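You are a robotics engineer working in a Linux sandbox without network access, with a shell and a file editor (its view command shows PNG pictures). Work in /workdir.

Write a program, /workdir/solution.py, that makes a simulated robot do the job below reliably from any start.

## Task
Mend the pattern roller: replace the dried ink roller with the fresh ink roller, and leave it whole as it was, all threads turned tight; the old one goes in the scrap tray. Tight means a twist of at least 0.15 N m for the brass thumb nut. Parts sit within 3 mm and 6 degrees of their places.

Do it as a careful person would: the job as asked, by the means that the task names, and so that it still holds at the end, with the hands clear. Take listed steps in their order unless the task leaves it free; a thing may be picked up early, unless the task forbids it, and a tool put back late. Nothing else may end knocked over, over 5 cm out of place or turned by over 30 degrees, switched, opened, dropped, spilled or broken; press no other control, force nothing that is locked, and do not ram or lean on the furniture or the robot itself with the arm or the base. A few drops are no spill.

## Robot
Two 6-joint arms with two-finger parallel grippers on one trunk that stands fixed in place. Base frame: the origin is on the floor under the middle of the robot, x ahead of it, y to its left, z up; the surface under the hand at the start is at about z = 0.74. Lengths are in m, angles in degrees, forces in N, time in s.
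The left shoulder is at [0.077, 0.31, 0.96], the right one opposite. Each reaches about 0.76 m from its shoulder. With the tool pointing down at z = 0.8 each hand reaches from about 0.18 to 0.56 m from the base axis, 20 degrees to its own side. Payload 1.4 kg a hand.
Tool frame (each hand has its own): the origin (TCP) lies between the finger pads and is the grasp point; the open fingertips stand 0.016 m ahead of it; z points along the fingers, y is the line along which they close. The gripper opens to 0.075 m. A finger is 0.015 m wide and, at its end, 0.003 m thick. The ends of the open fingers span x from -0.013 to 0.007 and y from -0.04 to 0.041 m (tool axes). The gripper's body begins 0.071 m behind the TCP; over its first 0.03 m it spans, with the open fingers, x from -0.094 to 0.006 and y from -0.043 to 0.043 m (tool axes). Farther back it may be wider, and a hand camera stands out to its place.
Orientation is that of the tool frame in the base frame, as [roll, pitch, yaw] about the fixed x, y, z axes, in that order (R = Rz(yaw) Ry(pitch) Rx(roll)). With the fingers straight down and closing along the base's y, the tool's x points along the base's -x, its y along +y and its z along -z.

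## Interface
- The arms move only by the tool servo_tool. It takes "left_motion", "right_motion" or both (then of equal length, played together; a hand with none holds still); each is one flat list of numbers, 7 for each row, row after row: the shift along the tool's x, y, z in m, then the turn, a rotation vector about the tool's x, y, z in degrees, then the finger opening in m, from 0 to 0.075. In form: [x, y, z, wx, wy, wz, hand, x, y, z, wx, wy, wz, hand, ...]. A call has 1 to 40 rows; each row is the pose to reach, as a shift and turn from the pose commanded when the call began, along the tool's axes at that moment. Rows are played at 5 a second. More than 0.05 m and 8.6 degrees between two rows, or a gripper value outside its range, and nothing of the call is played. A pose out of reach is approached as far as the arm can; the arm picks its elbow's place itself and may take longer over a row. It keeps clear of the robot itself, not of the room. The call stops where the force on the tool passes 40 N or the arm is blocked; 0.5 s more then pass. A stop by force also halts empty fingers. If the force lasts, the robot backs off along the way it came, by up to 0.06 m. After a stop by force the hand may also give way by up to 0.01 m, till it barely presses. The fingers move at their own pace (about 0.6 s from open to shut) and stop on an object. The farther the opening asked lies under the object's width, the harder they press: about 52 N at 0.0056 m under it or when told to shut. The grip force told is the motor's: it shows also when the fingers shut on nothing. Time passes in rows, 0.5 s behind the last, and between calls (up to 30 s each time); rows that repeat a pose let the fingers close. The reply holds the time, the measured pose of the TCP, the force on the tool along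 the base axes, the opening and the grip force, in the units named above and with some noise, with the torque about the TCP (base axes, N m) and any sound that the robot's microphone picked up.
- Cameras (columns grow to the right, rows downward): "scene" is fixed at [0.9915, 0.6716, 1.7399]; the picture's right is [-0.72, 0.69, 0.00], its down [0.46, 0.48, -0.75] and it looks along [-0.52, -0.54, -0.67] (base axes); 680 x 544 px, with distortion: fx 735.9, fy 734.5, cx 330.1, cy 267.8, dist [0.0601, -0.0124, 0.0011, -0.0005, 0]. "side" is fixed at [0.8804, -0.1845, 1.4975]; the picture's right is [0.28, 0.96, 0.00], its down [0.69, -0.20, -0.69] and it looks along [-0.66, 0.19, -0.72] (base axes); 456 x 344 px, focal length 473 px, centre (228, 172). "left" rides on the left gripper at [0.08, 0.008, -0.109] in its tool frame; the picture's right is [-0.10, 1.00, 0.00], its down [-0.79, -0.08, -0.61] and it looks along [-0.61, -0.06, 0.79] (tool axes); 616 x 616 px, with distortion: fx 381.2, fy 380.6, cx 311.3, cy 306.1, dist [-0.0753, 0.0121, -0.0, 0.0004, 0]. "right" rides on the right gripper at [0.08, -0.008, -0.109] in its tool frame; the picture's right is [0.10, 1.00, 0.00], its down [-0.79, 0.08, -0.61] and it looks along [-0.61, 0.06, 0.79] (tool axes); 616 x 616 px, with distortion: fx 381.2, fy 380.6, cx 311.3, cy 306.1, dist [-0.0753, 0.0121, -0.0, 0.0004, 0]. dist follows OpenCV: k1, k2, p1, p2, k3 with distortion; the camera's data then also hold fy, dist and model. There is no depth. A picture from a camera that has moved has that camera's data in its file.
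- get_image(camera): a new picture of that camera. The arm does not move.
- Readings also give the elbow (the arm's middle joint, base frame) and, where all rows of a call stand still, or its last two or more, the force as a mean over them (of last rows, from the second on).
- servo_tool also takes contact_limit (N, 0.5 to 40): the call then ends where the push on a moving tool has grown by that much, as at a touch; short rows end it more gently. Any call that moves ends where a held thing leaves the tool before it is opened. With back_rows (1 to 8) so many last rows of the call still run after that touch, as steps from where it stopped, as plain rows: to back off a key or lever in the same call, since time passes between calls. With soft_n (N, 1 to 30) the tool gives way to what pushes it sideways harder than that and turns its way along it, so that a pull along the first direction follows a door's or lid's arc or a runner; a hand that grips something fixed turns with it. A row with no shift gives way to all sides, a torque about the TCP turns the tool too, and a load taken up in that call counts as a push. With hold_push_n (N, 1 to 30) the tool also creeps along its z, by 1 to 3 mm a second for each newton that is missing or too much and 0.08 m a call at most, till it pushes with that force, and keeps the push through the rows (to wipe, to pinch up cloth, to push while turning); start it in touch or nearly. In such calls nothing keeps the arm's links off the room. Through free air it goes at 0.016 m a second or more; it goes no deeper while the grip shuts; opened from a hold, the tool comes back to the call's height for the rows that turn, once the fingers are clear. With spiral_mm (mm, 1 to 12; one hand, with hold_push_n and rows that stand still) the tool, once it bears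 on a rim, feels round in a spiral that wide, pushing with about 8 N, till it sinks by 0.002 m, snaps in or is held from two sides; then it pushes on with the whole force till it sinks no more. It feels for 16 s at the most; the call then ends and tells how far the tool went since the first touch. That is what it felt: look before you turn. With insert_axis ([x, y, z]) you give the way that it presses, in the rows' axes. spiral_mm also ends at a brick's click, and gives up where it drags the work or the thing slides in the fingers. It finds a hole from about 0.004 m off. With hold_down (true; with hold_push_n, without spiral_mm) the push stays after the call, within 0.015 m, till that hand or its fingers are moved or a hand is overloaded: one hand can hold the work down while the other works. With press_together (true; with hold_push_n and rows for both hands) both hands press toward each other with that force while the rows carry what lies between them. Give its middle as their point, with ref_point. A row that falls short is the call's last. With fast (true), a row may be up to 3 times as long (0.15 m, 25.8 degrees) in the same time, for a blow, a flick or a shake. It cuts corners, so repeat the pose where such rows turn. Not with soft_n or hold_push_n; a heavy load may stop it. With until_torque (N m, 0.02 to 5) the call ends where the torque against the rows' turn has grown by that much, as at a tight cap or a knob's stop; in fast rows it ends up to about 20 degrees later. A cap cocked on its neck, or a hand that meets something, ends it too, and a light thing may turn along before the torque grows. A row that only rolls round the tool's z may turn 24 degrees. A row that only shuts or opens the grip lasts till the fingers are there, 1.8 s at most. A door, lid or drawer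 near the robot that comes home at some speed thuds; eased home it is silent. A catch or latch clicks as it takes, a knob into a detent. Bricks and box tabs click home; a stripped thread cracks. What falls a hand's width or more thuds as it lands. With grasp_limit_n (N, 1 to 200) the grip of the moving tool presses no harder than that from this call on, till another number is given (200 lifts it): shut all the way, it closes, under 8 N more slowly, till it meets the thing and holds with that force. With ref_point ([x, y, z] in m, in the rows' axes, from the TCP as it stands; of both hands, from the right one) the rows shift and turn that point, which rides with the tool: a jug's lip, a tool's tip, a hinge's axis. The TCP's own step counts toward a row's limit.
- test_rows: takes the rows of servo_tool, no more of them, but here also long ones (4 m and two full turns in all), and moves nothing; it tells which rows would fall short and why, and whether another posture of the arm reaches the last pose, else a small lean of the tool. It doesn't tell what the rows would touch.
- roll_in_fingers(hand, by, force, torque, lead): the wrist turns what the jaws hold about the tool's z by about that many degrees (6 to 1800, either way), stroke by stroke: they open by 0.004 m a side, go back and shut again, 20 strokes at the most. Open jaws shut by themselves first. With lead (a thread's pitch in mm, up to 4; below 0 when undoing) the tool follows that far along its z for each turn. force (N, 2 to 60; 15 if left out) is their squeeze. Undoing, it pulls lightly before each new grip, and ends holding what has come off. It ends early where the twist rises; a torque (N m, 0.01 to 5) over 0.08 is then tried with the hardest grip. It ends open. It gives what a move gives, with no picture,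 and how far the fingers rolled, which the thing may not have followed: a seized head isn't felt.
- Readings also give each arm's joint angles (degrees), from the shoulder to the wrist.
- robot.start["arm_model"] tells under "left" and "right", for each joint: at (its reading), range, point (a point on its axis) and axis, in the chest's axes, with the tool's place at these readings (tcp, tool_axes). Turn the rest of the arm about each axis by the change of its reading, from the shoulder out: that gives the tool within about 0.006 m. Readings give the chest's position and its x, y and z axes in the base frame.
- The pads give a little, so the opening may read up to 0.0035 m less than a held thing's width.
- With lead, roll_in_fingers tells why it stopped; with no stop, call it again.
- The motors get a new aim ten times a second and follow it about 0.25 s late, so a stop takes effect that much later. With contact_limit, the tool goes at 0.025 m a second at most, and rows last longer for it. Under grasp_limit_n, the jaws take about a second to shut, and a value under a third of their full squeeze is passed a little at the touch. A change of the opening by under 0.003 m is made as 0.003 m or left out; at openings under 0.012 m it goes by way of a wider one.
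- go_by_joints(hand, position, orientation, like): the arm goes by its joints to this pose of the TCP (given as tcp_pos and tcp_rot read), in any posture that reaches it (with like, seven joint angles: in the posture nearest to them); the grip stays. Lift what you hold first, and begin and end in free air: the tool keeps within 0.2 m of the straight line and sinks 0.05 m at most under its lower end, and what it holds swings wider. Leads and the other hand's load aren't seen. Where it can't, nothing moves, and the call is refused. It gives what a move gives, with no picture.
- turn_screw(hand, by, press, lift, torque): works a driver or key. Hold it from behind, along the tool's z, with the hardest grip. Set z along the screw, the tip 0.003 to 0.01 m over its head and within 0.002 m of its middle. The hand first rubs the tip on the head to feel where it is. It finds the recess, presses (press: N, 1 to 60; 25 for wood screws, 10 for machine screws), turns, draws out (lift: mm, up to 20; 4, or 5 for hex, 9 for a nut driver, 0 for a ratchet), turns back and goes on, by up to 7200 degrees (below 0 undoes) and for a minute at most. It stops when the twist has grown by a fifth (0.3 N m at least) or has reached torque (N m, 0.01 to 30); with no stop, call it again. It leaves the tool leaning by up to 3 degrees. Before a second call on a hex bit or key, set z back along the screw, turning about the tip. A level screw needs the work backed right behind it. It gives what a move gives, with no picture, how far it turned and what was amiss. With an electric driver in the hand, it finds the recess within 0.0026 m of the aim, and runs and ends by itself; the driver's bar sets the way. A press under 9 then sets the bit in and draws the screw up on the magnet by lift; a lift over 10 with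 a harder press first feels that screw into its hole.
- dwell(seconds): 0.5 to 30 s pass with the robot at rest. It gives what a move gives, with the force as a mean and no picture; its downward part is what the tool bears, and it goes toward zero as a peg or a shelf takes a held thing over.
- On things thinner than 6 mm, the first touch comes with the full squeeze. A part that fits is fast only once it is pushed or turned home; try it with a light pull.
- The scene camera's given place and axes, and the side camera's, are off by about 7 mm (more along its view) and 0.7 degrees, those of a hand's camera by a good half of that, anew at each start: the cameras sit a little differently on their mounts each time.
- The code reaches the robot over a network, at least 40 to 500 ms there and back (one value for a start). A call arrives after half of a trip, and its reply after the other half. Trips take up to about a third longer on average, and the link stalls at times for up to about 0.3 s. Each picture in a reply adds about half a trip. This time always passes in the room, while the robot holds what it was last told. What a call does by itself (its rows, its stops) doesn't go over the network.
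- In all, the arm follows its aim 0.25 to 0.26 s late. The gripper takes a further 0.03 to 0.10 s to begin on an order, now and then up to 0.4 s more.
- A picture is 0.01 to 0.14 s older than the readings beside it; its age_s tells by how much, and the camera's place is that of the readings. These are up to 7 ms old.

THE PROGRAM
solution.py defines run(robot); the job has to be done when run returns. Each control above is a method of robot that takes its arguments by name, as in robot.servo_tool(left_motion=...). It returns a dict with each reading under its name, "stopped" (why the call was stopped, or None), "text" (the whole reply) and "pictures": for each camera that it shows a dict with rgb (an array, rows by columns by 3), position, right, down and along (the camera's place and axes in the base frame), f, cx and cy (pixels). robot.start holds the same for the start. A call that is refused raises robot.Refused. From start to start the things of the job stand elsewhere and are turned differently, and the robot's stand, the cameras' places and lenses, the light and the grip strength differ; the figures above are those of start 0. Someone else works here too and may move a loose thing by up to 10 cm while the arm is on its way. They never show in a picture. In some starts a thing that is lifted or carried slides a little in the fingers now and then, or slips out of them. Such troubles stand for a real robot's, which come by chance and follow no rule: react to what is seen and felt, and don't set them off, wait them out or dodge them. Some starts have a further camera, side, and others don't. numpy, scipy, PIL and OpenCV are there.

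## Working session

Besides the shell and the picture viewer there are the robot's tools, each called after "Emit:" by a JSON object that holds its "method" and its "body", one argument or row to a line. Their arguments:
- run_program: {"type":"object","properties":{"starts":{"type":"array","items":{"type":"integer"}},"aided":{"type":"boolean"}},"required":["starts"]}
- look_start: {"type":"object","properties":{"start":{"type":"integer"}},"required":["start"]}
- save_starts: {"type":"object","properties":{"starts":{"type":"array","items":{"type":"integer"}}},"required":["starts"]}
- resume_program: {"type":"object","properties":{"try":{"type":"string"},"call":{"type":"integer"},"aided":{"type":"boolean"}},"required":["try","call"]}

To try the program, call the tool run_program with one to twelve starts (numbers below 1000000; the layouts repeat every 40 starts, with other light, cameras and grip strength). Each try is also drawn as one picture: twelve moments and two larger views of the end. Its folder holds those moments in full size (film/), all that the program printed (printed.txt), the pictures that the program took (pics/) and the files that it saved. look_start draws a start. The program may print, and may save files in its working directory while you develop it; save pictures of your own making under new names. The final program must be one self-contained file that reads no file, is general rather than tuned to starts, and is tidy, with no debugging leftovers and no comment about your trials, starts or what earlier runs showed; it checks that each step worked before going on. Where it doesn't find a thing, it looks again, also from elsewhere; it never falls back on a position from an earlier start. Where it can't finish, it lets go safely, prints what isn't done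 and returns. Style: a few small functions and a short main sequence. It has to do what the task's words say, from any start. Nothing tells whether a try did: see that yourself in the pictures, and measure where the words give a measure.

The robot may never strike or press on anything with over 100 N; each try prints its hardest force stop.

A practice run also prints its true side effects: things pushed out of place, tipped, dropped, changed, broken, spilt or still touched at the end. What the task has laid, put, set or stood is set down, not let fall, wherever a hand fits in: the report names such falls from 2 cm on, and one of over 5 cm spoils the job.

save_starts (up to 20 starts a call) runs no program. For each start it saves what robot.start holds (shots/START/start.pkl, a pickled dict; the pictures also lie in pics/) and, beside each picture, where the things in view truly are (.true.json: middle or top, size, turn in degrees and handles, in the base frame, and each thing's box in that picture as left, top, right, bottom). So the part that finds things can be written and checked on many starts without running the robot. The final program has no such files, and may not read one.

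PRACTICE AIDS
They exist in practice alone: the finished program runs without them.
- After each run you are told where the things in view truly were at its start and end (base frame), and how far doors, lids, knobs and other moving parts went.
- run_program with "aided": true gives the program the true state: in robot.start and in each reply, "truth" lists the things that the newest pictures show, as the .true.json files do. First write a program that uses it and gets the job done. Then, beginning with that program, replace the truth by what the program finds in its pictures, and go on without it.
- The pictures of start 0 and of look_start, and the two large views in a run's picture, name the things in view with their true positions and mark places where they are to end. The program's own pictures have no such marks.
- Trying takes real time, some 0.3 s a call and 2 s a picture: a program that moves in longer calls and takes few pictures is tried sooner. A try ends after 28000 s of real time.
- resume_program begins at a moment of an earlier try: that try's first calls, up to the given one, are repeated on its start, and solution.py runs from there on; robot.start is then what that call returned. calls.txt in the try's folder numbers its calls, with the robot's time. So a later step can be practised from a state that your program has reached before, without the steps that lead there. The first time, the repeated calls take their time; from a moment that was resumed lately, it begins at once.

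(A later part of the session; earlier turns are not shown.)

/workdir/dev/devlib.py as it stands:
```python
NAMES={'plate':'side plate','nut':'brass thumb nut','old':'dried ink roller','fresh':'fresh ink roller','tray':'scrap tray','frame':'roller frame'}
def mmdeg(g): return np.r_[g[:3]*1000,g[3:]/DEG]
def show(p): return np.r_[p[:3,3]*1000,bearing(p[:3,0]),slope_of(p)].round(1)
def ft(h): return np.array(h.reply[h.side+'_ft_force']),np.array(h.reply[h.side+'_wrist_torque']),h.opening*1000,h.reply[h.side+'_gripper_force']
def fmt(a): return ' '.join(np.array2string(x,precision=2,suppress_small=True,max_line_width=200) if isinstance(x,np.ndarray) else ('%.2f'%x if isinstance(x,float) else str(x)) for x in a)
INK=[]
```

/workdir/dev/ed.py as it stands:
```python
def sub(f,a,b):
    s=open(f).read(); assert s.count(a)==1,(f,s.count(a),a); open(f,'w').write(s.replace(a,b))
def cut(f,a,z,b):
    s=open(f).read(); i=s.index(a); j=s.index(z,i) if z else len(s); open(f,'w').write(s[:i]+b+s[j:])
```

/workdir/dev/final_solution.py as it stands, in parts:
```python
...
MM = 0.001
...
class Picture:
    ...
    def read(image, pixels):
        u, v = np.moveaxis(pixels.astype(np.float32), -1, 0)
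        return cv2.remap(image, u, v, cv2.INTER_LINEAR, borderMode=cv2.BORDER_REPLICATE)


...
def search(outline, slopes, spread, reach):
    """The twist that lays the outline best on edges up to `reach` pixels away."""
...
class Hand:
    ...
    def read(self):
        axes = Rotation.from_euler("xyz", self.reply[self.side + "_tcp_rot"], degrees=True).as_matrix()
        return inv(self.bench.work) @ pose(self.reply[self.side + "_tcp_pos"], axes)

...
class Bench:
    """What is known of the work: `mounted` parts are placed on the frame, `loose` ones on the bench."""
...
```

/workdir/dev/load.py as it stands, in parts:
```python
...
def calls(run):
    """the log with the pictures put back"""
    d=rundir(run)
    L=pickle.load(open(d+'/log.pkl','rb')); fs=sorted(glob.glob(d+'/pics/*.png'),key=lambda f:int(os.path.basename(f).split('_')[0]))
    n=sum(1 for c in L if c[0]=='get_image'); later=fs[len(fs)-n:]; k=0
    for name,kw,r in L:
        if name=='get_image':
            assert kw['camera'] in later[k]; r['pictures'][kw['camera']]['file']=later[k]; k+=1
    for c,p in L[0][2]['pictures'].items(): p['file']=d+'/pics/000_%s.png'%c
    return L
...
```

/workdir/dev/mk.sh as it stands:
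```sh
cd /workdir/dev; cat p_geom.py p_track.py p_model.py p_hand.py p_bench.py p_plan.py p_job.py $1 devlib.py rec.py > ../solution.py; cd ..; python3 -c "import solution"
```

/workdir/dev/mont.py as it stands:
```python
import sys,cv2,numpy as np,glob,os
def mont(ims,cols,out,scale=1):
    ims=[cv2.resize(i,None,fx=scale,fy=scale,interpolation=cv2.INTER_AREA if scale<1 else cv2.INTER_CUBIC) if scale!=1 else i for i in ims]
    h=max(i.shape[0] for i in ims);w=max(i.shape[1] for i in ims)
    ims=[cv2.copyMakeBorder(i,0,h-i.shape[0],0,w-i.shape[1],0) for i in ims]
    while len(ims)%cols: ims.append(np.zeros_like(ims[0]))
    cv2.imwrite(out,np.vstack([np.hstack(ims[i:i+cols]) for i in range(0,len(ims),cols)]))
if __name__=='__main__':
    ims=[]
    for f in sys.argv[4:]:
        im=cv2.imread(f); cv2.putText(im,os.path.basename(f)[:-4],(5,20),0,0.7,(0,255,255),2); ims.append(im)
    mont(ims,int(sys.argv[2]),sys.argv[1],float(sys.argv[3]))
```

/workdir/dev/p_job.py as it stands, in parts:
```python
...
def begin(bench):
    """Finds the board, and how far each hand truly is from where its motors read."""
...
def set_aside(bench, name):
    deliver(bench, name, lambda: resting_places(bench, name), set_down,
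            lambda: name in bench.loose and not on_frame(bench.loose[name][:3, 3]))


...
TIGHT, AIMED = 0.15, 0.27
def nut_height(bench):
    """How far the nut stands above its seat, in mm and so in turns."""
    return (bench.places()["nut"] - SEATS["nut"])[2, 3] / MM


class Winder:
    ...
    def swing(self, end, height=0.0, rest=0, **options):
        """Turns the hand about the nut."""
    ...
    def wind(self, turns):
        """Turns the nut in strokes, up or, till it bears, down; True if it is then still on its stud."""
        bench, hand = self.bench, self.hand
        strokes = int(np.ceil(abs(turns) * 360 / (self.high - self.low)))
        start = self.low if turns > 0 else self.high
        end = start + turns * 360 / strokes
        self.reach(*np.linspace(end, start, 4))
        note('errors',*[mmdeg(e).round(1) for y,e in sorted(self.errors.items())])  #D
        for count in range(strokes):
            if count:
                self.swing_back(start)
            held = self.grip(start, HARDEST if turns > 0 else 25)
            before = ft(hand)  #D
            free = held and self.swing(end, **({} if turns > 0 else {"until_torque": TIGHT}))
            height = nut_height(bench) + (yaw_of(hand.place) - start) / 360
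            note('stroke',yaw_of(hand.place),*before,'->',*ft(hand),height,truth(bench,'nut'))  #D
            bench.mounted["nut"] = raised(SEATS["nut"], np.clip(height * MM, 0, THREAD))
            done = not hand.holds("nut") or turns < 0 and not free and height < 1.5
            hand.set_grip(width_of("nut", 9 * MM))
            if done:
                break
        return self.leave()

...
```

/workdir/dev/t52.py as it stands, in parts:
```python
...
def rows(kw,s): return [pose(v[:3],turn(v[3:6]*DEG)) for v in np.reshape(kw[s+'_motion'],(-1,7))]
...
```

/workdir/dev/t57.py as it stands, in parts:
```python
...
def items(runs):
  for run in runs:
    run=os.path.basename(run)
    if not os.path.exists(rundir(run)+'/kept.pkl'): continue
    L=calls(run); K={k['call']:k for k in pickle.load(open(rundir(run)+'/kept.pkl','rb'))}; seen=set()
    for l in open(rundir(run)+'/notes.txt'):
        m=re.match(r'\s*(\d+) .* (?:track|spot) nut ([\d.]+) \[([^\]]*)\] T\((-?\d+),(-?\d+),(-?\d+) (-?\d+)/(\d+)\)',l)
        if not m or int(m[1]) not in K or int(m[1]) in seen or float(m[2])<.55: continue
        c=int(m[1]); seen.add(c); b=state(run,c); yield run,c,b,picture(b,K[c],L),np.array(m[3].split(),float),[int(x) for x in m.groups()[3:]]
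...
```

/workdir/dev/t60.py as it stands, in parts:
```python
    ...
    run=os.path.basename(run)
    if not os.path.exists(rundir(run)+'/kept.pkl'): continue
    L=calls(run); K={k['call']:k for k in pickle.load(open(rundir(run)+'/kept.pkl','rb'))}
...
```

```bash
cd /workdir; python3 dev/sum.py 028 | cut -c1-230; tail -42 runs/028_start6/notes.txt | grep -v "   fit" | cut -c1-220
```

```text
== 028_start0 430 778s real time 1501.71 | The thumb nut bears a twist of 0.28 N m. done
  spot:fresh spot:tray spot:tray 14strokes 
  121 nut r[130. -48. 3.6 0. 37. 90. ] slid(-1.4 1.5 4.0)@132 lift4/1.0 
  147 nut r[ 69.16 -15. 7. 0. 36. 39. ] spot:nut spot:nut SOUND ---- phase two T(-43,-117,5 -64/180)@176 
  177 nut r[-10. 15. 3.6 0. 15. 0. ] 
  180 nut r[70. 22. 3.6 0. 22. 0. ] 
  201 nut l[-140. -42. 3.6 0. 43. 90. ] lift4/-0.2 
  232 nut r[109.64 29. 7. 0. -28. 33. ] spot:nut spot:nut 
  264 nut r[ 0.55 22. 7. 0. 7.5 0. ] 
  268 nut r[-50. 15. 3.6 0. 15. 0. ] al4>z0.04 13strokes tight 0.02 0.28 0.00
== 028_start22 472 958s real time 1660.82 | The thumb nut bears a twist of 0.30 N m. done
  spot:fresh spot:tray spot:tray 14strokes 
  110 nut l[ 50. -42. 3.6 0. 43. 90. ] slid(-0.2 1.1 11.3)@123 lift8/-0.7 
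  142 nut r[ 91.5 36. 7. 0. -28. 26. ] spot:nut SOUND ---- phase two T(-51,-104,5 65/180)@167 
  168 nut r[10. 15. 3.6 0. 15. 0. ] 
  171 nut l[-50. 15. 3.6 0. 15. 0. ] 
  195 nut r[130. -42. 3.6 0. 43. 90. ] slid(-1.8 2.8 -1.5)@207 lift7/-0.8 
  224 nut r[51.97 15. 7. 0. 15. 90. ] 
  245 nut r[50.69 22. 7. 0. 22. 90. ] 
  266 nut r[49.91 29. 7. 0. 29. 90. ] 
  288 nut r[ 49.38 -15. 7. 0. 36. 39. ] 
  309 nut r[-30. 15. 3.6 0. 15. 0. ] al2>z-0.23 13strokes tight 0.03 0.30 -0.00
== 028_start35 498 904s real time 1646.28 | The thumb nut bears a twist of 0.30 N m. done
  spot:fresh spot:tray spot:tray 19strokes 
  152 nut l[ 80. -42. 3.6 0. 43. 90. ] slid(-3.5 4.6 -3.1)@167 lift6/-1.6 slid(3.0 -2.3 -4.3)@180 
  186 nut r[110.25 29. 7. 0. -28. 33. ] spot:nut SOUND ---- phase two T(-52,-104,5 103/180)@209 
  210 nut l[-10. 22. 3.6 0. 22. 0. ] 
  215 nut l[-50. 22. 3.6 0. 22. 0. ] 
  237 nut l[-130. -42. 3.6 0. 43. 90. ] SHORT@240["row 4 (row 4: the arm can't take that pose from this posture; short by 0.004 m and 7.0 d 
  244 nut l[ 90. -42. 3.6 0. 43. 90. ] SHORT@245['row 7 (row 7: joint 4 at its end (1 is at the shoulder); short by 0.002 m and 4.0 degree lift4/0.1 
  274 nut r[109.32 29. 7. 0. -28. 33. ] spot:nut 
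  303 nut r[-54.41 15. 7. 0. 15. 90. ] 
  307 nut r[10. 22. 3.6 0. 22. 0. ] al1>z-0.44 18strokes tight 0.03 0.30 0.00
  spot:fresh spot:tray spot:tray spot:nut spot:nut spot:nut
108 206s look left [ 2.22 -2.77  0.22 -1.82 -0.51 -1.86] pinch [  1.55 -44.42  61.1 ] frame [-0.06  0.85  0.36]
111 213s stroke 24.49 [ 2.4 -1.2  2.6] [ 0.02 -0.04  0.02] 22.60 54.10 -> [-4.6  3.8 -1.8] [ 0.05 -0.01 -0.04] 22.60 53.90 4.49 T(1,-44,52 84/0)
114 217s look left [ 1.83 -3.25 -0.59 -1.82 -0.43 -1.95] pinch [ -0.72 -44.16  59.86] frame [0.34 1.06 0.94]
118 226s stroke 24.81 [-4.8  1.9  1.1] [-0.06 -0.04  0.  ] 22.60 54.30 -> [-4.9  4.9 -3.6] [-0.09 -0.06 -0.01] 22.60 54.10 4.84 T(0,-43,53 -151/1)
121 231s look left [ 2.03 -3.66  0.38 -1.93 -0.58 -1.89] pinch [  1.64 -43.89  63.54] frame [-0.71  1.22  0.32]
126 241s stroke 24.86 [ 4.1 -2.7  0.5] [ 0.08  0.08 -0.02] 22.40 53.90 -> [ 3.2 -3.1 -1.2] [0.03 0.02 0.01] 22.40 53.90 5.19 T(0,-44,52 -25/0)
129 246s look left [ 1.56 -3.54 -0.12 -1.92 -0.59 -1.95] pinch [  0.19 -44.08  61.95] frame [-0.7   1.2   0.31]
134 256s stroke 24.49 [-3.7  1.9  0.9] [ 0.01 -0.08  0.01] 22.00 54.50 -> [-3.3  3.5 -0.5] [ 0.13 -0.03 -0.06] 22.00 53.50 5.53 T(0,-43,54 99/1)
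137 260s look left [ 1.89 -3.97  0.11 -1.89 -0.52 -2.  ] pinch [  0.7  -43.68  61.67] frame [-0.13  0.98  0.28]
140 268s stroke 24.64 [-4.5  1.8 -1. ] [ 0.03 -0.04  0.04] 22.40 54.30 -> [-4.9  4.4 -2.1] [ 0.02 -0.01 -0.04] 22.40 53.50 5.88 T(0,-44,53 -137/0)
143 272s look left [ 2.03 -3.79  0.07 -1.94 -0.52 -1.98] pinch [ -0.44 -42.93  61.64] frame [0.12 1.16 0.45]
146 280s stroke 24.54 [-4.1  2.5 -0.6] [ 0.   -0.06  0.02] 22.60 53.90 -> [-4.9  4.1  0.4] [-0.04 -0.01 -0.07] 22.40 53.70 6.23 T(0,-44,54 -13/1)
149 284s look left [ 1.48 -3.49 -0.56 -1.87 -0.41 -1.98] pinch [  0.14 -43.1   59.79] frame [-0.25  1.15  0.39]
152 291s stroke 25.00 [-4.3  1.  -0.4] [-0.02  0.02  0.03] 22.60 53.50 -> [ 2.  -1.8 -0.5] [ 0.01  0.06 -0.01] 22.60 54.00 6.35 T(2,-43,58 110/1)
155 295s look left [-0.98 -0.65 -4.38 -0.19  2.23 -2.12] pinch [  1.11 -44.28  83.99] frame [-0.06  0.88  0.28]
155 295s    seated nut 0 [0. 0. 0. 0. 0. 0.] z 50.30 T(39,-47,5 84/180) T(0,-48,26 -90/0)
157 298s look left [-0.87  0.97 -3.1  -0.07  1.5  -2.62] pinch [-43.26 -45.96 120.71] frame [0.1  0.94 0.42]
157 298s    seated nut 0 [0. 0. 0. 0. 0. 0.] z 50.30 T(39,-47,5 84/180) T(0,-48,26 -90/0)
158 298s    spot nut 0.88 [  39.9  -45.9    5.  -147.     0. ] T(39,-47,5 84/180)
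160 302s look left [-0.56 -0.78 -2.28 -0.14  1.57 -2.7 ] pinch [ -4.04 -51.96 123.64] frame [0.09 1.12 0.49]
160 302s    seated nut 0 [0. 0. 0. 0. 0. 0.] z 50.30 T(39,-47,5 84/180) T(0,-48,26 -90/0)
161 302s    spot nut 0.78 [ 37.7 -46.6   5.   32.    0. ] T(39,-47,5 84/180)
163 305s look left [-0.66 -0.19 -3.17 -0.14  1.68 -2.66] pinch [ -7.75 -49.21 117.47] frame [0.13 1.08 0.47]
163 305s    seated nut 0 [0. 0. 0. 0. 0. 0.] z 50.30 T(39,-47,5 84/180) T(0,-48,26 -90/0)
165 310s look left [-2.08 -3.44  0.68 -1.79  0.93 -2.12] pinch [-49.62  10.43 147.97] frame [0.08 0.97 0.35]
165 310s    seated nut 0 [0. 0. 0. 0. 0. 0.] z 50.30 T(39,-47,5 84/180) T(0,-48,26 -90/0)
165 310s    spot nut 0.69 [  34.6  -46.2   12.4 -158.1  100.3] T(39,-47,5 84/180)
165 310s real time 650.08
```

```bash
cd /workdir/dev; cat > t61.py <<'E'
from load import *
import re
for d in sorted(glob.glob('/workdir/runs/02[2-8]*_*')):
    N=open(d+'/notes.txt').read().split('\n'); L=pickle.load(open(d+'/log.pkl','rb')); K=pickle.load(open(d+'/kept.pkl','rb')); rows=[]; side=None
    for l in N:
        w=l.split()
        if len(w)<3: continue
        if w[2]=='strokes' and side is None: side=w[3]; lean=w[4]
        if w[2]=='plan': break
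        if w[2]=='stroke':
            c=int(w[0]); m=re.search(r'T\((-?\d+),(-?\d+),(-?\d+)',l); h=float(w[-1] if not m else l[:l.index('T(')].split()[-1])
            z0=L[c-1][2][side+'_tcp_pos']; z1=L[c][2][side+'_tcp_pos']
            rows.append('%.1f:%+.1f%s'%(h,(z1[2]-z0[2])*1000,'(%s,%s)'%(m[1],m[3]) if m else ''))
    print(os.path.basename(d)[:13].ljust(13),side[0],lean,' '.join(rows[:1]),'..',' '.join(rows[-5:]))
E
python3 t61.py
```

```text
022_start45   l 15 0.5:+0.4(1,47) .. 4.7:+0.5(1,52) 5.2:+1.0(1,52) 5.6:+1.3(1,53) 6.1:+0.5(1,53) 6.5:+0.0(1,53)
022_start47   r 15 0.5:+0.6(0,48) .. 4.7:+0.1(0,52) 5.2:+0.4(0,52) 5.6:+0.1(0,53) 6.1:+0.7(1,53) 6.5:+0.9(1,53)
022_start52   r 15 0.5:+0.7(0,47) .. 4.7:+0.6(1,52) 5.2:+0.4(1,53) 5.6:+0.3(0,53) 6.1:+3.0(0,56) 6.5:+2.6(0,57)
022_start54   l 15 0.5:+0.3(1,48) .. 4.7:+0.4(1,52) 5.2:+0.0(1,52) 5.6:+0.4(1,53) 6.1:+1.3(1,54) 6.5:+0.2(1,53)
022_start56   l 15 0.5:+0.8(1,48) .. 4.7:+0.8(1,52) 5.2:+0.7(1,52) 5.6:+0.3(1,53) 6.1:+0.7(1,53) 6.5:+0.4(1,53)
022_start57   l 15 0.5:+0.4(1,48) .. 4.7:+0.9(1,52) 5.2:+0.2(1,52) 5.7:+0.2(1,53) 6.1:-0.1(0,53) 6.5:+0.8(1,54)
022_start59   l 15 0.5:-0.2(0,48) .. 4.7:-0.7(1,52) 5.2:-0.3(1,52) 5.6:-0.2(1,53) 6.1:-0.4(1,53) 6.5:-0.3(1,53)
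022_start61   l 29 0.4:-2.4(0,49) .. 5.0:-3.2(0,52) 5.4:-2.7(0,53) 5.8:-3.3(0,53) 6.2:-1.5(0,54) 6.4:-3.2(1,57)
023_start60   l 15 0.5:+0.5(1,47) .. 4.7:+0.1(1,52) 5.2:+0.4(1,52) 5.6:+0.5(1,53) 6.1:+0.8(1,54) 6.5:+0.0(1,53)
023_start62   r 15 0.5:+0.7(0,47) .. 4.7:+0.6(1,52) 5.2:+0.3(0,52) 5.6:+0.4(1,53) 6.1:+0.4(1,53) 6.5:+0.6(1,53)
023_start65   l 15 0.5:+0.4(1,47) .. 4.7:+0.8(1,52) 5.2:+0.3(1,52) 5.6:+0.9(1,53) 6.1:+0.6(1,53) 6.5:+0.0(1,53)
023_start66   l 15 0.5:+0.0(1,47) .. 4.7:-0.4(1,52) 5.2:-0.2(0,52) 5.6:+0.2(1,53) 6.1:+2.1(1,55) 6.5:+0.0(1,53)
023_start68   l 15 0.5:+0.6(1,47) .. 4.7:+0.7(1,52) 5.2:+0.4(1,52) 5.6:+0.3(1,53) 6.1:+0.8(1,53) 6.5:+0.3(1,53)
023_start72   r 15 0.5:+0.5(0,47) .. 4.7:+1.0(1,52) 5.2:+1.3(1,53) 5.6:+0.8(0,53) 6.1:+0.9(0,53) 6.5:+0.9(0,53)
023_start73   r 15 0.5:+1.1(0,48) .. 4.7:+0.4(0,52) 5.2:+0.0(0,52) 5.6:-0.1(0,53) 6.1:-0.1(1,53) 6.5:+1.2(0,56)
023_start74   l 15 0.5:+0.3(0,47) .. 4.7:+0.4(1,52) 5.2:+0.5(0,52) 5.6:+0.5(0,53) 6.1:+0.4(0,53) 6.5:+0.0(1,53)
023_start77   r 15 0.5:+0.3(1,47) .. 4.7:+0.5(1,52) 5.2:+0.7(1,52) 5.6:+0.1(0,53) 6.1:+0.4(1,53) 6.5:-0.2(1,53)
023_start78   r 15 0.5:+0.3(0,47) .. 4.7:+0.3(1,52) 5.2:+0.0(0,52) 5.6:+0.7(0,53) 6.1:+0.5(0,53) 6.5:+0.0(1,53)
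023_start79   r 15 0.5:+0.6(1,48) .. 4.7:+0.5(0,52) 5.2:+0.2(1,52) 5.6:+0.6(1,53) 6.1:+1.7(1,54) 6.5:-0.3(1,53)
023_start98   l 15 0.5:+0.1(1,47) .. 4.7:+0.1(1,52) 5.2:+0.2(1,52) 5.6:+0.2(1,53) 6.1:+0.3(1,53) 6.5:+0.2(1,53)
024_start80   r 15 0.5:+0.6(0,47) .. 4.7:+0.4(1,52) 5.2:+0.1(1,53) 5.6:+0.9(0,53) 6.1:+0.1(0,53) 6.5:+0.4(0,54)
024_start82   l 15 0.5:+0.7(1,49) .. 4.7:+0.5(1,52) 5.2:+0.7(1,52) 5.6:+0.5(1,53) 6.1:+0.3(1,53) 6.5:+0.1(1,53)
024_start83   l 15 0.5:+0.9(1,48) .. 4.7:+0.5(1,52) 5.2:+0.4(1,52) 5.6:-0.1(1,53) 6.1:+0.7(1,53) 6.5:-0.2(1,53)
024_start85   l 15 0.5:+0.6(0,47) .. 4.7:+0.7(1,52) 5.2:+0.5(0,52) 5.6:+1.1(1,53) 6.1:+0.3(1,53) 6.5:+1.4(1,54)
024_start87   r 15 0.5:+1.0(0,47) .. 4.7:+0.6(0,52) 5.2:+0.7(0,52) 5.6:+0.6(0,53) 6.1:+1.7(0,55) 6.5:+1.5(0,56)
024_start90   r 15 0.5:+0.5(1,48) .. 4.7:+0.2(1,52) 5.2:+0.4(1,52) 5.6:+0.3(1,53) 6.1:+1.4(1,55) 6.5:+0.7(1,54)
025_start0    r 15 0.5:+0.0(0,47) .. 4.7:+0.8(0,52) 5.2:-0.1(1,52) 5.6:+0.2(1,53) 6.1:-0.2(1,53) 6.5:+0.7(0,54)
025_start13   l 15 0.5:+1.1(1,48) .. 4.7:+2.2(1,53) 5.2:+0.5(0,52) 5.7:+1.6(1,53) 6.1:+4.0(1,57) 6.5:+0.6(0,53)
025_start2    l 15 0.5:+0.1(1,47) .. 4.7:+0.4(1,52) 5.2:+0.4(1,52) 5.6:+0.5(1,53) 6.1:+0.1(1,53) 6.5:-0.3(1,53)
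025_start22   r 15 0.5:+1.1(1,47) .. 4.7:+0.6(1,52) 5.2:+0.4(1,52) 5.6:+0.7(0,53) 6.1:+0.3(1,53) 6.5:+0.0(1,53)
025_start5    l 15 0.5:+0.4(1,47) .. 4.7:+0.4(1,52) 5.2:+0.8(1,52) 5.7:+0.4(0,53) 6.1:+0.2(1,53) 6.5:+0.3(1,54)
025_start6    l 29 0.3:+3.5(0,48) .. 5.2:+4.3(0,53) 5.5:+3.5(0,53) 5.9:+3.8(0,53) 6.2:+6.6(0,57) 6.3:+3.2(0,53)
026_start1    l 29 0.3:+0.2(0,47) .. 5.2:-0.2(1,52) 5.6:+0.0(0,53) 5.9:+0.6(1,53) 6.2:-0.5(0,53) 6.3:-0.4(1,53)
026_start13   l 15 0.5:+0.6(1,48) .. 4.7:+0.6(1,52) 5.2:+0.7(0,52) 5.6:+0.6(0,53) 6.1:+0.5(1,53) 6.5:+0.0(0,53)
026_start2    l 15 0.5:+0.1(1,48) .. 4.7:-0.2(1,52) 5.2:+0.6(1,52) 5.6:+0.1(1,53) 6.1:-0.5(1,53) 6.5:-0.5(1,53)
026_start22   r 15 0.5:+1.0(0,48) .. 4.7:+0.3(1,52) 5.2:+0.7(0,52) 5.6:+0.8(1,53) 6.1:+1.3(0,53) 6.5:+1.0(0,54)
026_start35   r 29 0.3:+1.5(0,47) .. 5.2:+1.9(1,52) 5.5:+2.3(1,52) 5.9:+1.8(1,53) 6.2:+1.2(1,53) 6.3:+4.0(1,56)
026_start6    l 29 0.3:+4.3(-1,48) .. 5.2:+4.1(0,52) 5.5:+3.7(0,53) 5.9:+3.8(-1,53) 6.2:+6.7(0,57) 6.3:+3.8(-1,53)
027_start1001 l 36 0.4:+0.9 .. 5.0:+0.4 5.4:+0.7 5.8:+0.5 6.2:-0.7 6.3:+5.4
027_start1006 l 29 0.3:+3.9 .. 5.2:+4.0 5.5:+4.0 5.9:+3.5 6.2:+3.4 6.3:+4.8
027_start1013 l 15 0.5:+0.3 .. 4.7:+1.0 5.2:+0.9 5.6:-0.4 6.1:+0.5 6.5:-0.3
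027_start1015 l 15 0.5:+0.4 .. 4.7:+0.0 5.2:+1.0 5.6:+0.9 6.1:+1.9 6.5:-2.4
027_start1018 l 15 0.5:+0.7 .. 4.7:+0.3 5.2:+0.5 5.6:+0.0 6.1:+0.3 6.5:+0.2
027_start1021 l 29 0.3:-1.9 .. 5.2:-2.9 5.5:-3.0 5.9:-2.9 6.2:-3.2 6.3:-2.9
027_start1023 r 15 0.5:+0.6 .. 4.7:+0.3 5.2:+0.6 5.6:+0.4 6.1:+0.2 6.5:+0.4
027_start1027 l 15 0.5:+0.7 .. 4.7:+0.4 5.2:+0.2 5.6:+0.2 6.1:+0.2 6.5:+0.5
027_start1030 l 15 0.5:-0.1 .. 4.7:+1.2 5.2:-1.2 5.6:+0.1 6.1:+0.0 6.5:+0.1
027_start1031 l 15 0.5:+0.9 .. 4.7:+0.8 5.2:+0.9 5.6:+0.2 6.1:+0.6 6.5:+0.5
027_start1035 r 29 0.3:+2.0 .. 5.2:+2.4 5.5:+2.6 5.9:+1.4 6.2:+4.5 6.3:+2.8
027_start1036 l 29 0.4:+1.5 .. 5.0:+0.4 5.4:+0.7 5.8:+1.1 6.2:+1.9 6.4:+1.0
028_start0    r 15 0.5:+0.4(1,47) .. 4.7:+0.3(0,52) 5.2:+0.3(1,52) 5.6:+0.1(1,53) 6.1:+0.7(1,53) 6.5:+0.9(1,54)
028_start22   r 15 0.5:+1.2(0,48) .. 4.7:+0.6(1,52) 5.2:+0.8(0,52) 5.6:+0.9(0,53) 6.1:+0.7(1,53) 6.5:+0.5(1,53)
028_start35   r 29 0.3:+1.9(0,48) .. 5.2:+2.2(1,52) 5.5:+2.1(1,52) 5.9:+2.2(1,53) 6.2:+1.8(1,53) 6.3:+1.8(1,53)
028_start6    l 29 0.3:+3.4(0,48) .. 5.2:+4.1(0,52) 5.5:+5.1(0,54) 5.9:+4.1(0,53) 6.2:+4.7(0,54) 6.3:+4.7(2,58)
```

```bash
cd /workdir/dev; cat > /tmp/e.py <<'E'
from ed import *
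sub('p_job.py','''            free = held and self.swing(end, **({} if turns > 0 else {"until_torque": TIGHT}))
''','''            # On the way up the hand bears down, or it would lift the nut off the stud once the thread ends.
            manner = {"height": -min(nut_height(bench), 4.5) * MM} if turns > 0 else {"until_torque": TIGHT}
            free = held and self.swing(end, **manner)
''')
E
PYTHONPATH=. python3 /tmp/e.py; cat > x_un.py <<'E'


# ---- development only: takes the nut off
def run(robot):
    bench = Bench(robot)
    try:
        begin(bench)
        set_aside(bench, "nut")
        print("done")
    except Trouble as trouble:
        print(f"The job is not done: {trouble}.")
E
python3 final.py; sh mk.sh x_un.py
```

```text
once: ['run']
undefined: {'trouble'}
long: []
1511 lines
unused in rim {'place', 'eye'}
```

Emit:
{"method": "run_program", "body": {
  "starts": [6,35,52,61,87,13],
  "aided": true
}}

```text
start 6: the program ran to its end; ended at 328 s after 177 calls; force stops 0; side effects: none; picture: runs/029_start6/film.png
truly, at the start (base frame, m): stamp wheel middle [0.52, 0.095, 0.77], turned -90.0 degrees; fresh ink roller middle [0.419, 0.131, 0.762], turned 95.0 degrees; side plate middle [0.52, 0.049, 0.788], turned -90.0 degrees; brass thumb nut middle [0.52, 0.007, 0.796], turned -90.0 degrees; dried ink roller middle [0.52, 0.051, 0.77], turned -90.0 degrees; roller scrap top [0.445, -0.165, 0.753], turned -90.0 degrees; scrap tray middle [0.445, -0.165, 0.761], turned -90.0 degrees; pattern roller board middle [0.46, 0.0, 0.75], turned -90.0 degrees; roller frame middle [0.52, 0.003, 0.775], turned -90.0 degrees; word stamp middle [0.62, -0.23, 0.777], turned -90.0 degrees; word stamp middle [0.62, -0.33,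 0.777], turned -90.0 degrees
truly, at the end (base frame, m): stamp wheel middle [0.519, 0.095, 0.77], turned -90.0 degrees; fresh ink roller middle [0.419, 0.131, 0.762], turned 95.0 degrees; side plate middle [0.519, 0.049, 0.788], turned -90.0 degrees; brass thumb nut middle [0.469, -0.058, 0.754], turned 112.0 degrees; dried ink roller middle [0.519, 0.051, 0.77], turned -90.0 degrees; roller scrap top [0.445, -0.165, 0.753], turned -90.0 degrees; pattern roller board middle [0.46, 0.0, 0.75], turned -90.0 degrees; roller frame middle [0.52, 0.003, 0.775], turned -90.0 degrees; scrap tray middle [0.445, -0.165, 0.761], turned -90.0 degrees; craft mat middle [0.67, 0.02, 0.741], turned -90.0 degrees; word stamp middle [0.62, -0.23, 0.777], turned -90.0 degrees; card offcut middle [0.7, -0.165, 0.741], turned -168.0 degrees; word stamp middle [0.62, -0.33, 0.777], turned -90.0 degrees; marker middle [0.725, -0.28, 0.747], turned -96.0 degrees; ink pad middle [0.67, 0.28, 0.748], turned -90.0 degrees; chipboard tag middle [0.594, -0.47, 0.8], turned -90.0 degrees
truly, parts that move: tag punch lever turns from 0 (shut) to 26 (open) degrees: -0 at the start, -0 to -0 on the way, -0 at the end
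done

start 35: the program ran to its end; ended at 320 s after 185 calls; force stops 0; side effects: none; picture: runs/029_start35/film.png
truly, at the start (base frame, m): stamp wheel middle [0.52, 0.095, 0.77], turned -90.0 degrees; fresh ink roller middle [0.347, 0.175, 0.758], turned 11.0 degrees; side plate middle [0.52, 0.049, 0.788], turned -90.0 degrees; brass thumb nut middle [0.52, 0.007, 0.796], turned -90.0 degrees; dried ink roller middle [0.52, 0.051, 0.77], turned -90.0 degrees; roller scrap top [0.445, -0.165, 0.753], turned -90.0 degrees; scrap tray middle [0.445, -0.165, 0.761], turned -90.0 degrees; pattern roller board middle [0.46, 0.0, 0.75], turned -90.0 degrees; roller frame middle [0.52, 0.003, 0.775], turned -90.0 degrees; word stamp middle [0.62, -0.23, 0.777], turned -90.0 degrees; word stamp middle [0.62, -0.33, 0.777], turned -90.0 degrees; craft mat middle [0.67, 0.02, 0.741], turned -90.0 degrees; ink pad middle [0.67, 0.28, 0.748], turned -90.0 degrees
truly, at the end (base frame, m): stamp wheel middle [0.52, 0.096, 0.77], turned -90.0 degrees; fresh ink roller middle [0.347, 0.176, 0.758], turned 12.0 degrees; side plate middle [0.521, 0.05, 0.788], turned -90.0 degrees; brass thumb nut middle [0.471, -0.058, 0.754], turned 107.0 degrees; dried ink roller middle [0.521, 0.052, 0.77], turned -90.0 degrees; roller scrap top [0.446, -0.165, 0.753], turned -90.0 degrees; pattern roller board middle [0.461, 0.0, 0.75], turned -90.0 degrees; roller frame middle [0.521, 0.004, 0.775], turned -89.0 degrees; scrap tray middle [0.446, -0.165, 0.761], turned -90.0 degrees; craft mat middle [0.67, 0.02, 0.741], turned -90.0 degrees; word stamp middle [0.62, -0.23, 0.777], turned -90.0 degrees; card offcut middle [0.7, -0.165, 0.741], turned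 -168.0 degrees; word stamp middle [0.62, -0.33, 0.777], turned -90.0 degrees; marker middle [0.725, -0.28, 0.747], turned -96.0 degrees; ink pad middle [0.67, 0.28, 0.748], turned -90.0 degrees; chipboard tag middle [0.594, -0.47, 0.8], turned -90.0 degrees
truly, parts that move: tag punch lever turns from 0 (shut) to 26 (open) degrees: -0 at the start, -0 to -0 on the way, -0 at the end
done

start 52: the program ran to its end; ended at 315 s after 143 calls; force stops 0; side effects: none; picture: runs/029_start52/film.png
truly, at the start (base frame, m): stamp wheel middle [0.47, 0.045, 0.77], turned -90.0 degrees; fresh ink roller middle [0.376, 0.157, 0.762], turned -77.0 degrees; side plate middle [0.47, -0.001, 0.788], turned -90.0 degrees; brass thumb nut middle [0.47, -0.043, 0.796], turned -90.0 degrees; dried ink roller middle [0.47, 0.001, 0.77], turned -90.0 degrees; roller scrap top [0.395, -0.215, 0.753], turned -90.0 degrees; scrap tray middle [0.395, -0.215, 0.761], turned -90.0 degrees; pattern roller board middle [0.41, -0.05, 0.75], turned -90.0 degrees; roller frame middle [0.47, -0.047, 0.775], turned -90.0 degrees; word stamp middle [0.57, -0.28, 0.777], turned -90.0 degrees; ink pad middle [0.62, 0.23, 0.748], turned -90.0 degrees; craft mat middle [0.62, -0.03, 0.741], turned -90.0 degrees; word stamp middle [0.57, -0.38, 0.777], turned -90.0 degrees; card offcut middle [0.65, -0.215, 0.741], turned -168.0 degrees; ink pad middle [0.62, 0.37, 0.748], turned -90.0 degrees
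truly, at the end (base frame, m): stamp wheel middle [0.47, 0.045, 0.77], turned -89.0 degrees; fresh ink roller middle [0.376, 0.157, 0.762], turned -77.0 degrees; side plate middle [0.47, 0.0, 0.788], turned -90.0 degrees; brass thumb nut middle [0.42, -0.109, 0.754], turned 115.0 degrees; dried ink roller middle [0.47, 0.002, 0.77], turned -90.0 degrees; roller scrap top [0.395, -0.215, 0.753], turned -90.0 degrees; pattern roller board middle [0.41, -0.05, 0.75], turned -90.0 degrees; roller frame middle [0.471, -0.046, 0.775], turned -89.0 degrees; scrap tray middle [0.395, -0.215, 0.761], turned -90.0 degrees; craft mat middle [0.62, -0.03, 0.741], turned -90.0 degrees; word stamp middle [0.57, -0.28, 0.777], turned -90.0 degrees; card offcut middle [0.65, -0.215, 0.741], turned -168.0 degrees; word stamp middle [0.57, -0.38, 0.777], turned -90.0 degrees; marker middle [0.675, -0.33, 0.747], turned -96.0 degrees; ink pad middle [0.62, 0.23, 0.748], turned -90.0 degrees; note card middle [0.567, 0.52, 0.741], turned -90.0 degrees
done

start 61: the program ran to its end; ended at 306 s after 168 calls; force stops 0; side effects: none; picture: runs/029_start61/film.png
truly, at the start (base frame, m): stamp wheel middle [0.52, 0.095, 0.77], turned -90.0 degrees; fresh ink roller middle [0.446, -0.058, 0.762], turned -150.0 degrees; side plate middle [0.52, 0.049, 0.788], turned -90.0 degrees; brass thumb nut middle [0.52, 0.007, 0.796], turned -90.0 degrees; dried ink roller middle [0.52, 0.051, 0.77], turned -90.0 degrees; roller scrap top [0.445, -0.165, 0.753], turned -90.0 degrees; scrap tray middle [0.445, -0.165, 0.761], turned -90.0 degrees; pattern roller board middle [0.46, 0.0, 0.75], turned -90.0 degrees; roller frame middle [0.52, 0.003, 0.775],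 turned -90.0 degrees; word stamp middle [0.62, -0.23, 0.777], turned -90.0 degrees; word stamp middle [0.62, -0.33, 0.777], turned -90.0 degrees; craft mat middle [0.67, 0.02, 0.741], turned -90.0 degrees; ink pad middle [0.67, 0.28, 0.748], turned -90.0 degrees
truly, at the end (base frame, m): stamp wheel middle [0.52, 0.094, 0.77], turned -89.0 degrees; fresh ink roller middle [0.447, -0.058, 0.762], turned -150.0 degrees; side plate middle [0.52, 0.048, 0.788], turned -90.0 degrees; brass thumb nut middle [0.462, 0.113, 0.754], turned 115.0 degrees; dried ink roller middle [0.521, 0.05, 0.77], turned -89.0 degrees; roller scrap top [0.445, -0.165, 0.753], turned -90.0 degrees; pattern roller board middle [0.461, 0.0, 0.75], turned -90.0 degrees; roller frame middle [0.521, 0.002, 0.775], turned -90.0 degrees; craft mat middle [0.67, 0.02, 0.741], turned -90.0 degrees; ink pad middle [0.67, 0.28, 0.748], turned -90.0 degrees; scrap tray middle [0.445, -0.165, 0.761], turned -90.0 degrees; ink pad middle [0.67, 0.42, 0.748], turned -90.0 degrees; card offcut middle [0.7, -0.165, 0.741], turned -168.0 degrees; word stamp middle [0.62, -0.23, 0.777], turned -90.0 degrees; chipboard tag middle [0.594, -0.47, 0.8], turned -90.0 degrees; chipboard tag middle [0.616, -0.47, 0.8], turned -90.0 degrees
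truly, parts that move: tag punch lever turns from 0 (shut) to 26 (open) degrees: -0 at the start, -0 to -0 on the way, -0 at the end
done

start 87: the program ran to its end; ended at 283 s after 143 calls; force stops 0; side effects: none; picture: runs/029_start87/film.png
truly, at the start (base frame, m): stamp wheel middle [0.47, 0.045, 0.77], turned -90.0 degrees; fresh ink roller middle [0.392, 0.165, 0.762], turned 99.0 degrees; side plate middle [0.47, -0.001, 0.788], turned -90.0 degrees; brass thumb nut middle [0.47, -0.043, 0.796], turned -90.0 degrees; dried ink roller middle [0.47, 0.001, 0.77], turned -90.0 degrees; roller scrap top [0.395, -0.215, 0.753], turned -90.0 degrees; scrap tray middle [0.395, -0.215, 0.761], turned -90.0 degrees; pattern roller board middle [0.41, -0.05, 0.75], turned -90.0 degrees; roller frame middle [0.47, -0.047, 0.775], turned -90.0 degrees; word stamp middle [0.57, -0.28, 0.777], turned -90.0 degrees; ink pad middle [0.62, 0.23, 0.748], turned -90.0 degrees; craft mat middle [0.62, -0.03, 0.741], turned -90.0 degrees; word stamp middle [0.57, -0.38, 0.777], turned -90.0 degrees; card offcut middle [0.65, -0.215, 0.741], turned -168.0 degrees; ink pad middle [0.62, 0.37, 0.748], turned -90.0 degrees
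truly, at the end (base frame, m): stamp wheel middle [0.47, 0.045, 0.77], turned -90.0 degrees; fresh ink roller middle [0.392, 0.165, 0.762], turned 99.0 degrees; side plate middle [0.47, -0.001, 0.788], turned -90.0 degrees; brass thumb nut middle [0.421, -0.109, 0.754], turned 115.0 degrees; dried ink roller middle [0.47, 0.002, 0.77], turned -90.0 degrees; roller scrap top [0.395, -0.215, 0.753], turned -90.0 degrees; pattern roller board middle [0.41, -0.05, 0.75], turned -90.0 degrees; roller frame middle [0.471, -0.046, 0.775], turned -90.0 degrees; scrap tray middle [0.395, -0.215, 0.761], turned -90.0 degrees; craft mat middle [0.62, -0.03, 0.741], turned -90.0 degrees; word stamp middle [0.57, -0.28, 0.777], turned -90.0 degrees; card offcut middle [0.65, -0.215, 0.741], turned -168.0 degrees; word stamp middle [0.57, -0.38, 0.777], turned -90.0 degrees; marker middle [0.675, -0.33, 0.747], turned -96.0 degrees; glitter jar middle [0.42, 0.66, 0.768], turned -80.0 degrees; ink pad middle [0.62, 0.23, 0.748], turned -90.0 degrees
truly, parts that move: tag punch lever turns from 0 (shut) to 26 (open) degrees: -0 at the start, -0 to -0 on the way, -0 at the end
done

start 13: the program ran to its end; ended at 282 s after 142 calls; force stops 0; side effects: none; picture: runs/029_start13/film.png
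truly, at the start (base frame, m): stamp wheel middle [0.52, 0.145, 0.77], turned -90.0 degrees; fresh ink roller middle [0.464, 0.053, 0.762], turned 66.0 degrees; side plate middle [0.52, 0.099, 0.788], turned -90.0 degrees; brass thumb nut middle [0.52, 0.057, 0.796], turned -90.0 degrees; dried ink roller middle [0.52, 0.101, 0.77], turned -90.0 degrees; roller scrap top [0.445, -0.115, 0.753], turned -90.0 degrees; scrap tray middle [0.445, -0.115, 0.761], turned -90.0 degrees; pattern roller board middle [0.46, 0.05, 0.75], turned -90.0 degrees; roller frame middle [0.52, 0.053, 0.775], turned -90.0 degrees; word stamp middle [0.62, -0.18, 0.777], turned -90.0 degrees; craft mat middle [0.67, 0.07, 0.741], turned -90.0 degrees
truly, at the end (base frame, m): stamp wheel middle [0.52, 0.145, 0.77], turned -89.0 degrees; fresh ink roller middle [0.464, 0.053, 0.762], turned 66.0 degrees; side plate middle [0.52, 0.099, 0.788], turned -90.0 degrees; brass thumb nut middle [0.47, -0.007, 0.754], turned 118.0 degrees; dried ink roller middle [0.521, 0.102, 0.77], turned -89.0 degrees; roller scrap top [0.445, -0.115, 0.753], turned -90.0 degrees; pattern roller board middle [0.46, 0.05, 0.75], turned -90.0 degrees; roller frame middle [0.521, 0.053, 0.775], turned -90.0 degrees; scrap tray middle [0.445, -0.115, 0.761], turned -90.0 degrees; craft mat middle [0.67, 0.07, 0.741], turned -90.0 degrees; word stamp middle [0.62, -0.18, 0.777], turned -90.0 degrees; card offcut middle [0.7, -0.115, 0.741], turned -168.0 degrees; word stamp middle [0.62, -0.28, 0.777], turned -90.0 degrees; marker middle [0.725, -0.23, 0.747], turned -96.0 degrees; ink pad middle [0.67, 0.33, 0.748], turned -90.0 degrees; chipboard tag middle [0.594, -0.42, 0.8], turned -90.0 degrees
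truly, parts that move: tag punch lever turns from 0 (shut) to 26 (open) degrees: -0 at the start, -0 to -0 on the way, -0 at the end
done
```

```bash
cd /workdir/dev; sed -i "s#02\[2-8\]\*_\*#'+sys.argv[1]+'*#" t61.py; python3 t61.py 029; python3 sum.py 029 | cut -c1-200; grep stroke ../runs/029_start61/notes.txt | tail -7 | cut -c1-200;  grep stroke ../runs/029_start52/notes.txt | tail -4 | cut -c1-200
```

```text
029_start13   l 15 0.5:+1.5(1,48) .. 4.7:+0.1(1,52) 5.2:-0.1(1,52) 5.6:-0.1(1,53) 6.1:-0.3(1,53) 6.5:-2.4(1,53)
029_start35   r 29 0.3:+2.4(0,48) .. 5.2:+1.3(1,52) 5.5:+0.9(1,52) 5.9:+0.2(1,53) 6.2:+0.7(1,53) 6.3:+0.2(1,53)
029_start52   r 15 0.5:+0.1(0,47) .. 4.7:-0.9(1,52) 5.2:-0.6(0,52) 5.6:-1.4(1,53) 6.1:-1.3(1,53) 6.5:-1.2(1,53)
029_start6    l 29 0.3:+4.2(0,47) .. 5.2:+2.3(0,52) 5.5:+2.6(1,52) 5.9:+3.2(0,53) 6.2:+2.2(0,53) 6.3:+2.2(0,53)
029_start61   l 29 0.4:-2.9(0,48) .. 5.0:-3.9(1,52) 5.4:-4.4(1,52) 5.8:-4.8(1,53) 6.2:-4.6(1,53) 6.4:-8.2(1,53)
029_start87   r 15 0.5:+0.3(0,47) .. 4.7:-0.5(0,52) 5.2:-0.8(0,52) 5.6:-0.3(0,53) 6.1:-0.7(1,53) 6.5:-0.9(0,53)
== 029_start13 142 281s real time 632.04 | done
  spot:fresh spot:tray spot:tray 14strokes 
  117 nut l[-10. 15. 3.6 0. 15. 0. ] slid(-1.7 -1.2 -0.5)@127 lift6/-0.0 high
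== 029_start35 185 320s real time 686.69 | done
  spot:fresh spot:tray spot:tray 19strokes 
  157 nut l[-10. 22. 3.6 0. 22. 0. ] lift6/0.4 high
== 029_start52 143 314s real time 667.71 | done
  spot:fresh spot:fresh spot:tray spot:tray 14strokes 
  118 nut r[-10. 15. 3.6 0. 15. 0. ] lift4/0.2
== 029_start6 177 327s real time 712.03 | done
  spot:fresh spot:tray spot:tray 19strokes 
  152 nut l[-30. 22. 3.6 0. 22. 0. ] lift4/0.3
== 029_start61 168 306s real time 656.57 | done
  spot:fresh spot:tray spot:tray 17strokes 
  141 nut l[-10. 22. 3.6 0. 22. 0. ] lift8/0.1
== 029_start87 143 282s real time 621.36 | done
  spot:fresh spot:fresh spot:tray spot:tray 14strokes 
  119 nut r[-10. 15. 3.6 0. 15. 0. ] lift6/0.2
 95 183s stroke 39.24 [-1.1  0.7  0.3] [-0.04 -0.03  0.04] 22.20 59.70 -> [-1.5  1.   4.3] [ 0.16  0.08 -0.04] 22.20 59.90 4.25 T(1,-45,51 0/0)
101 196s stroke 39.09 [ 1.  -0.5  1.6] [ 0.05  0.06 -0.01] 22.20 59.40 -> [ 4.1 -3.1  6.9] [ 0.09  0.19 -0.05] 22.20 60.50 4.64 T(1,-45,52 139/0)
107 207s stroke 39.09 [ 4.3 -2.   0.9] [0.07 0.01 0.02] 22.60 59.90 -> [-4.   3.5  0.2] [ 0.11 -0.02 -0.08] 22.60 60.00 5.03 T(1,-45,52 -82/0)
115 222s stroke 39.09 [ 1.1 -1.3  1.4] [ 0.07 -0.05  0.  ] 22.20 60.50 -> [-4.   3.1  2.3] [ 0.19  0.04 -0.05] 22.20 60.10 5.41 T(1,-45,52 56/0)
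122 235s stroke 38.84 [ 4.  -1.2  3.7] [ 0.03 -0.06  0.04] 22.60 59.90 -> [-3.3  4.1  4.2] [ 0.01  0.07 -0.03] 22.60 59.90 5.80 T(1,-45,53 -165/0)
129 249s stroke 39.34 [ 4.8 -2.6  0.6] [ 0.03  0.02 -0.01] 22.60 59.90 -> [-3.6  3.3  0.9] [-0.04 -0.01 -0.04] 22.60 60.50 6.19 T(1,-45,53 -26/1)
137 263s stroke 39.29 [-2.   1.4 -0.6] [ 0.02 -0.01  0.01] 22.20 59.80 -> [-4.2  3.3  2.4] [ 0.    0.   -0.02] 22.20 59.80 6.39 T(1,-45,53 114/0)
 96 222s stroke 104.09 [-3.4 -2.2 -0.1] [ 0.01 -0.04 -0.02] 22.10 58.00 -> [-3.7 -2.   0.2] [-0.08  0.05 -0.06] 22.10 57.70 5.17 T(0,-44,52 -31/0)
102 237s stroke 104.17 [-3.1 -1.9  0.1] [ 0.06 -0.01  0.01] 22.70 57.60 -> [-4.1 -3.2  6.1] [ 0.07 -0.07 -0.04] 22.70 58.30 5.64 T(1,-43,53 138/0)
108 251s stroke 104.02 [1.9 1.5 2.1] [0.02 0.   0.  ] 22.60 58.00 -> [-2.5 -3.   3.8] [ 0.03 -0.04 -0.02] 22.30 58.60 6.11 T(1,-43,53 -56/0)
114 266s stroke 104.19 [-2.3 -1.   1.2] [ 0.01 -0.06 -0.04] 22.30 57.80 -> [-2.9 -1.5  5.6] [ 0.01  0.04 -0.02] 22.30 58.20 6.47 T(1,-43,53 114/1)
```

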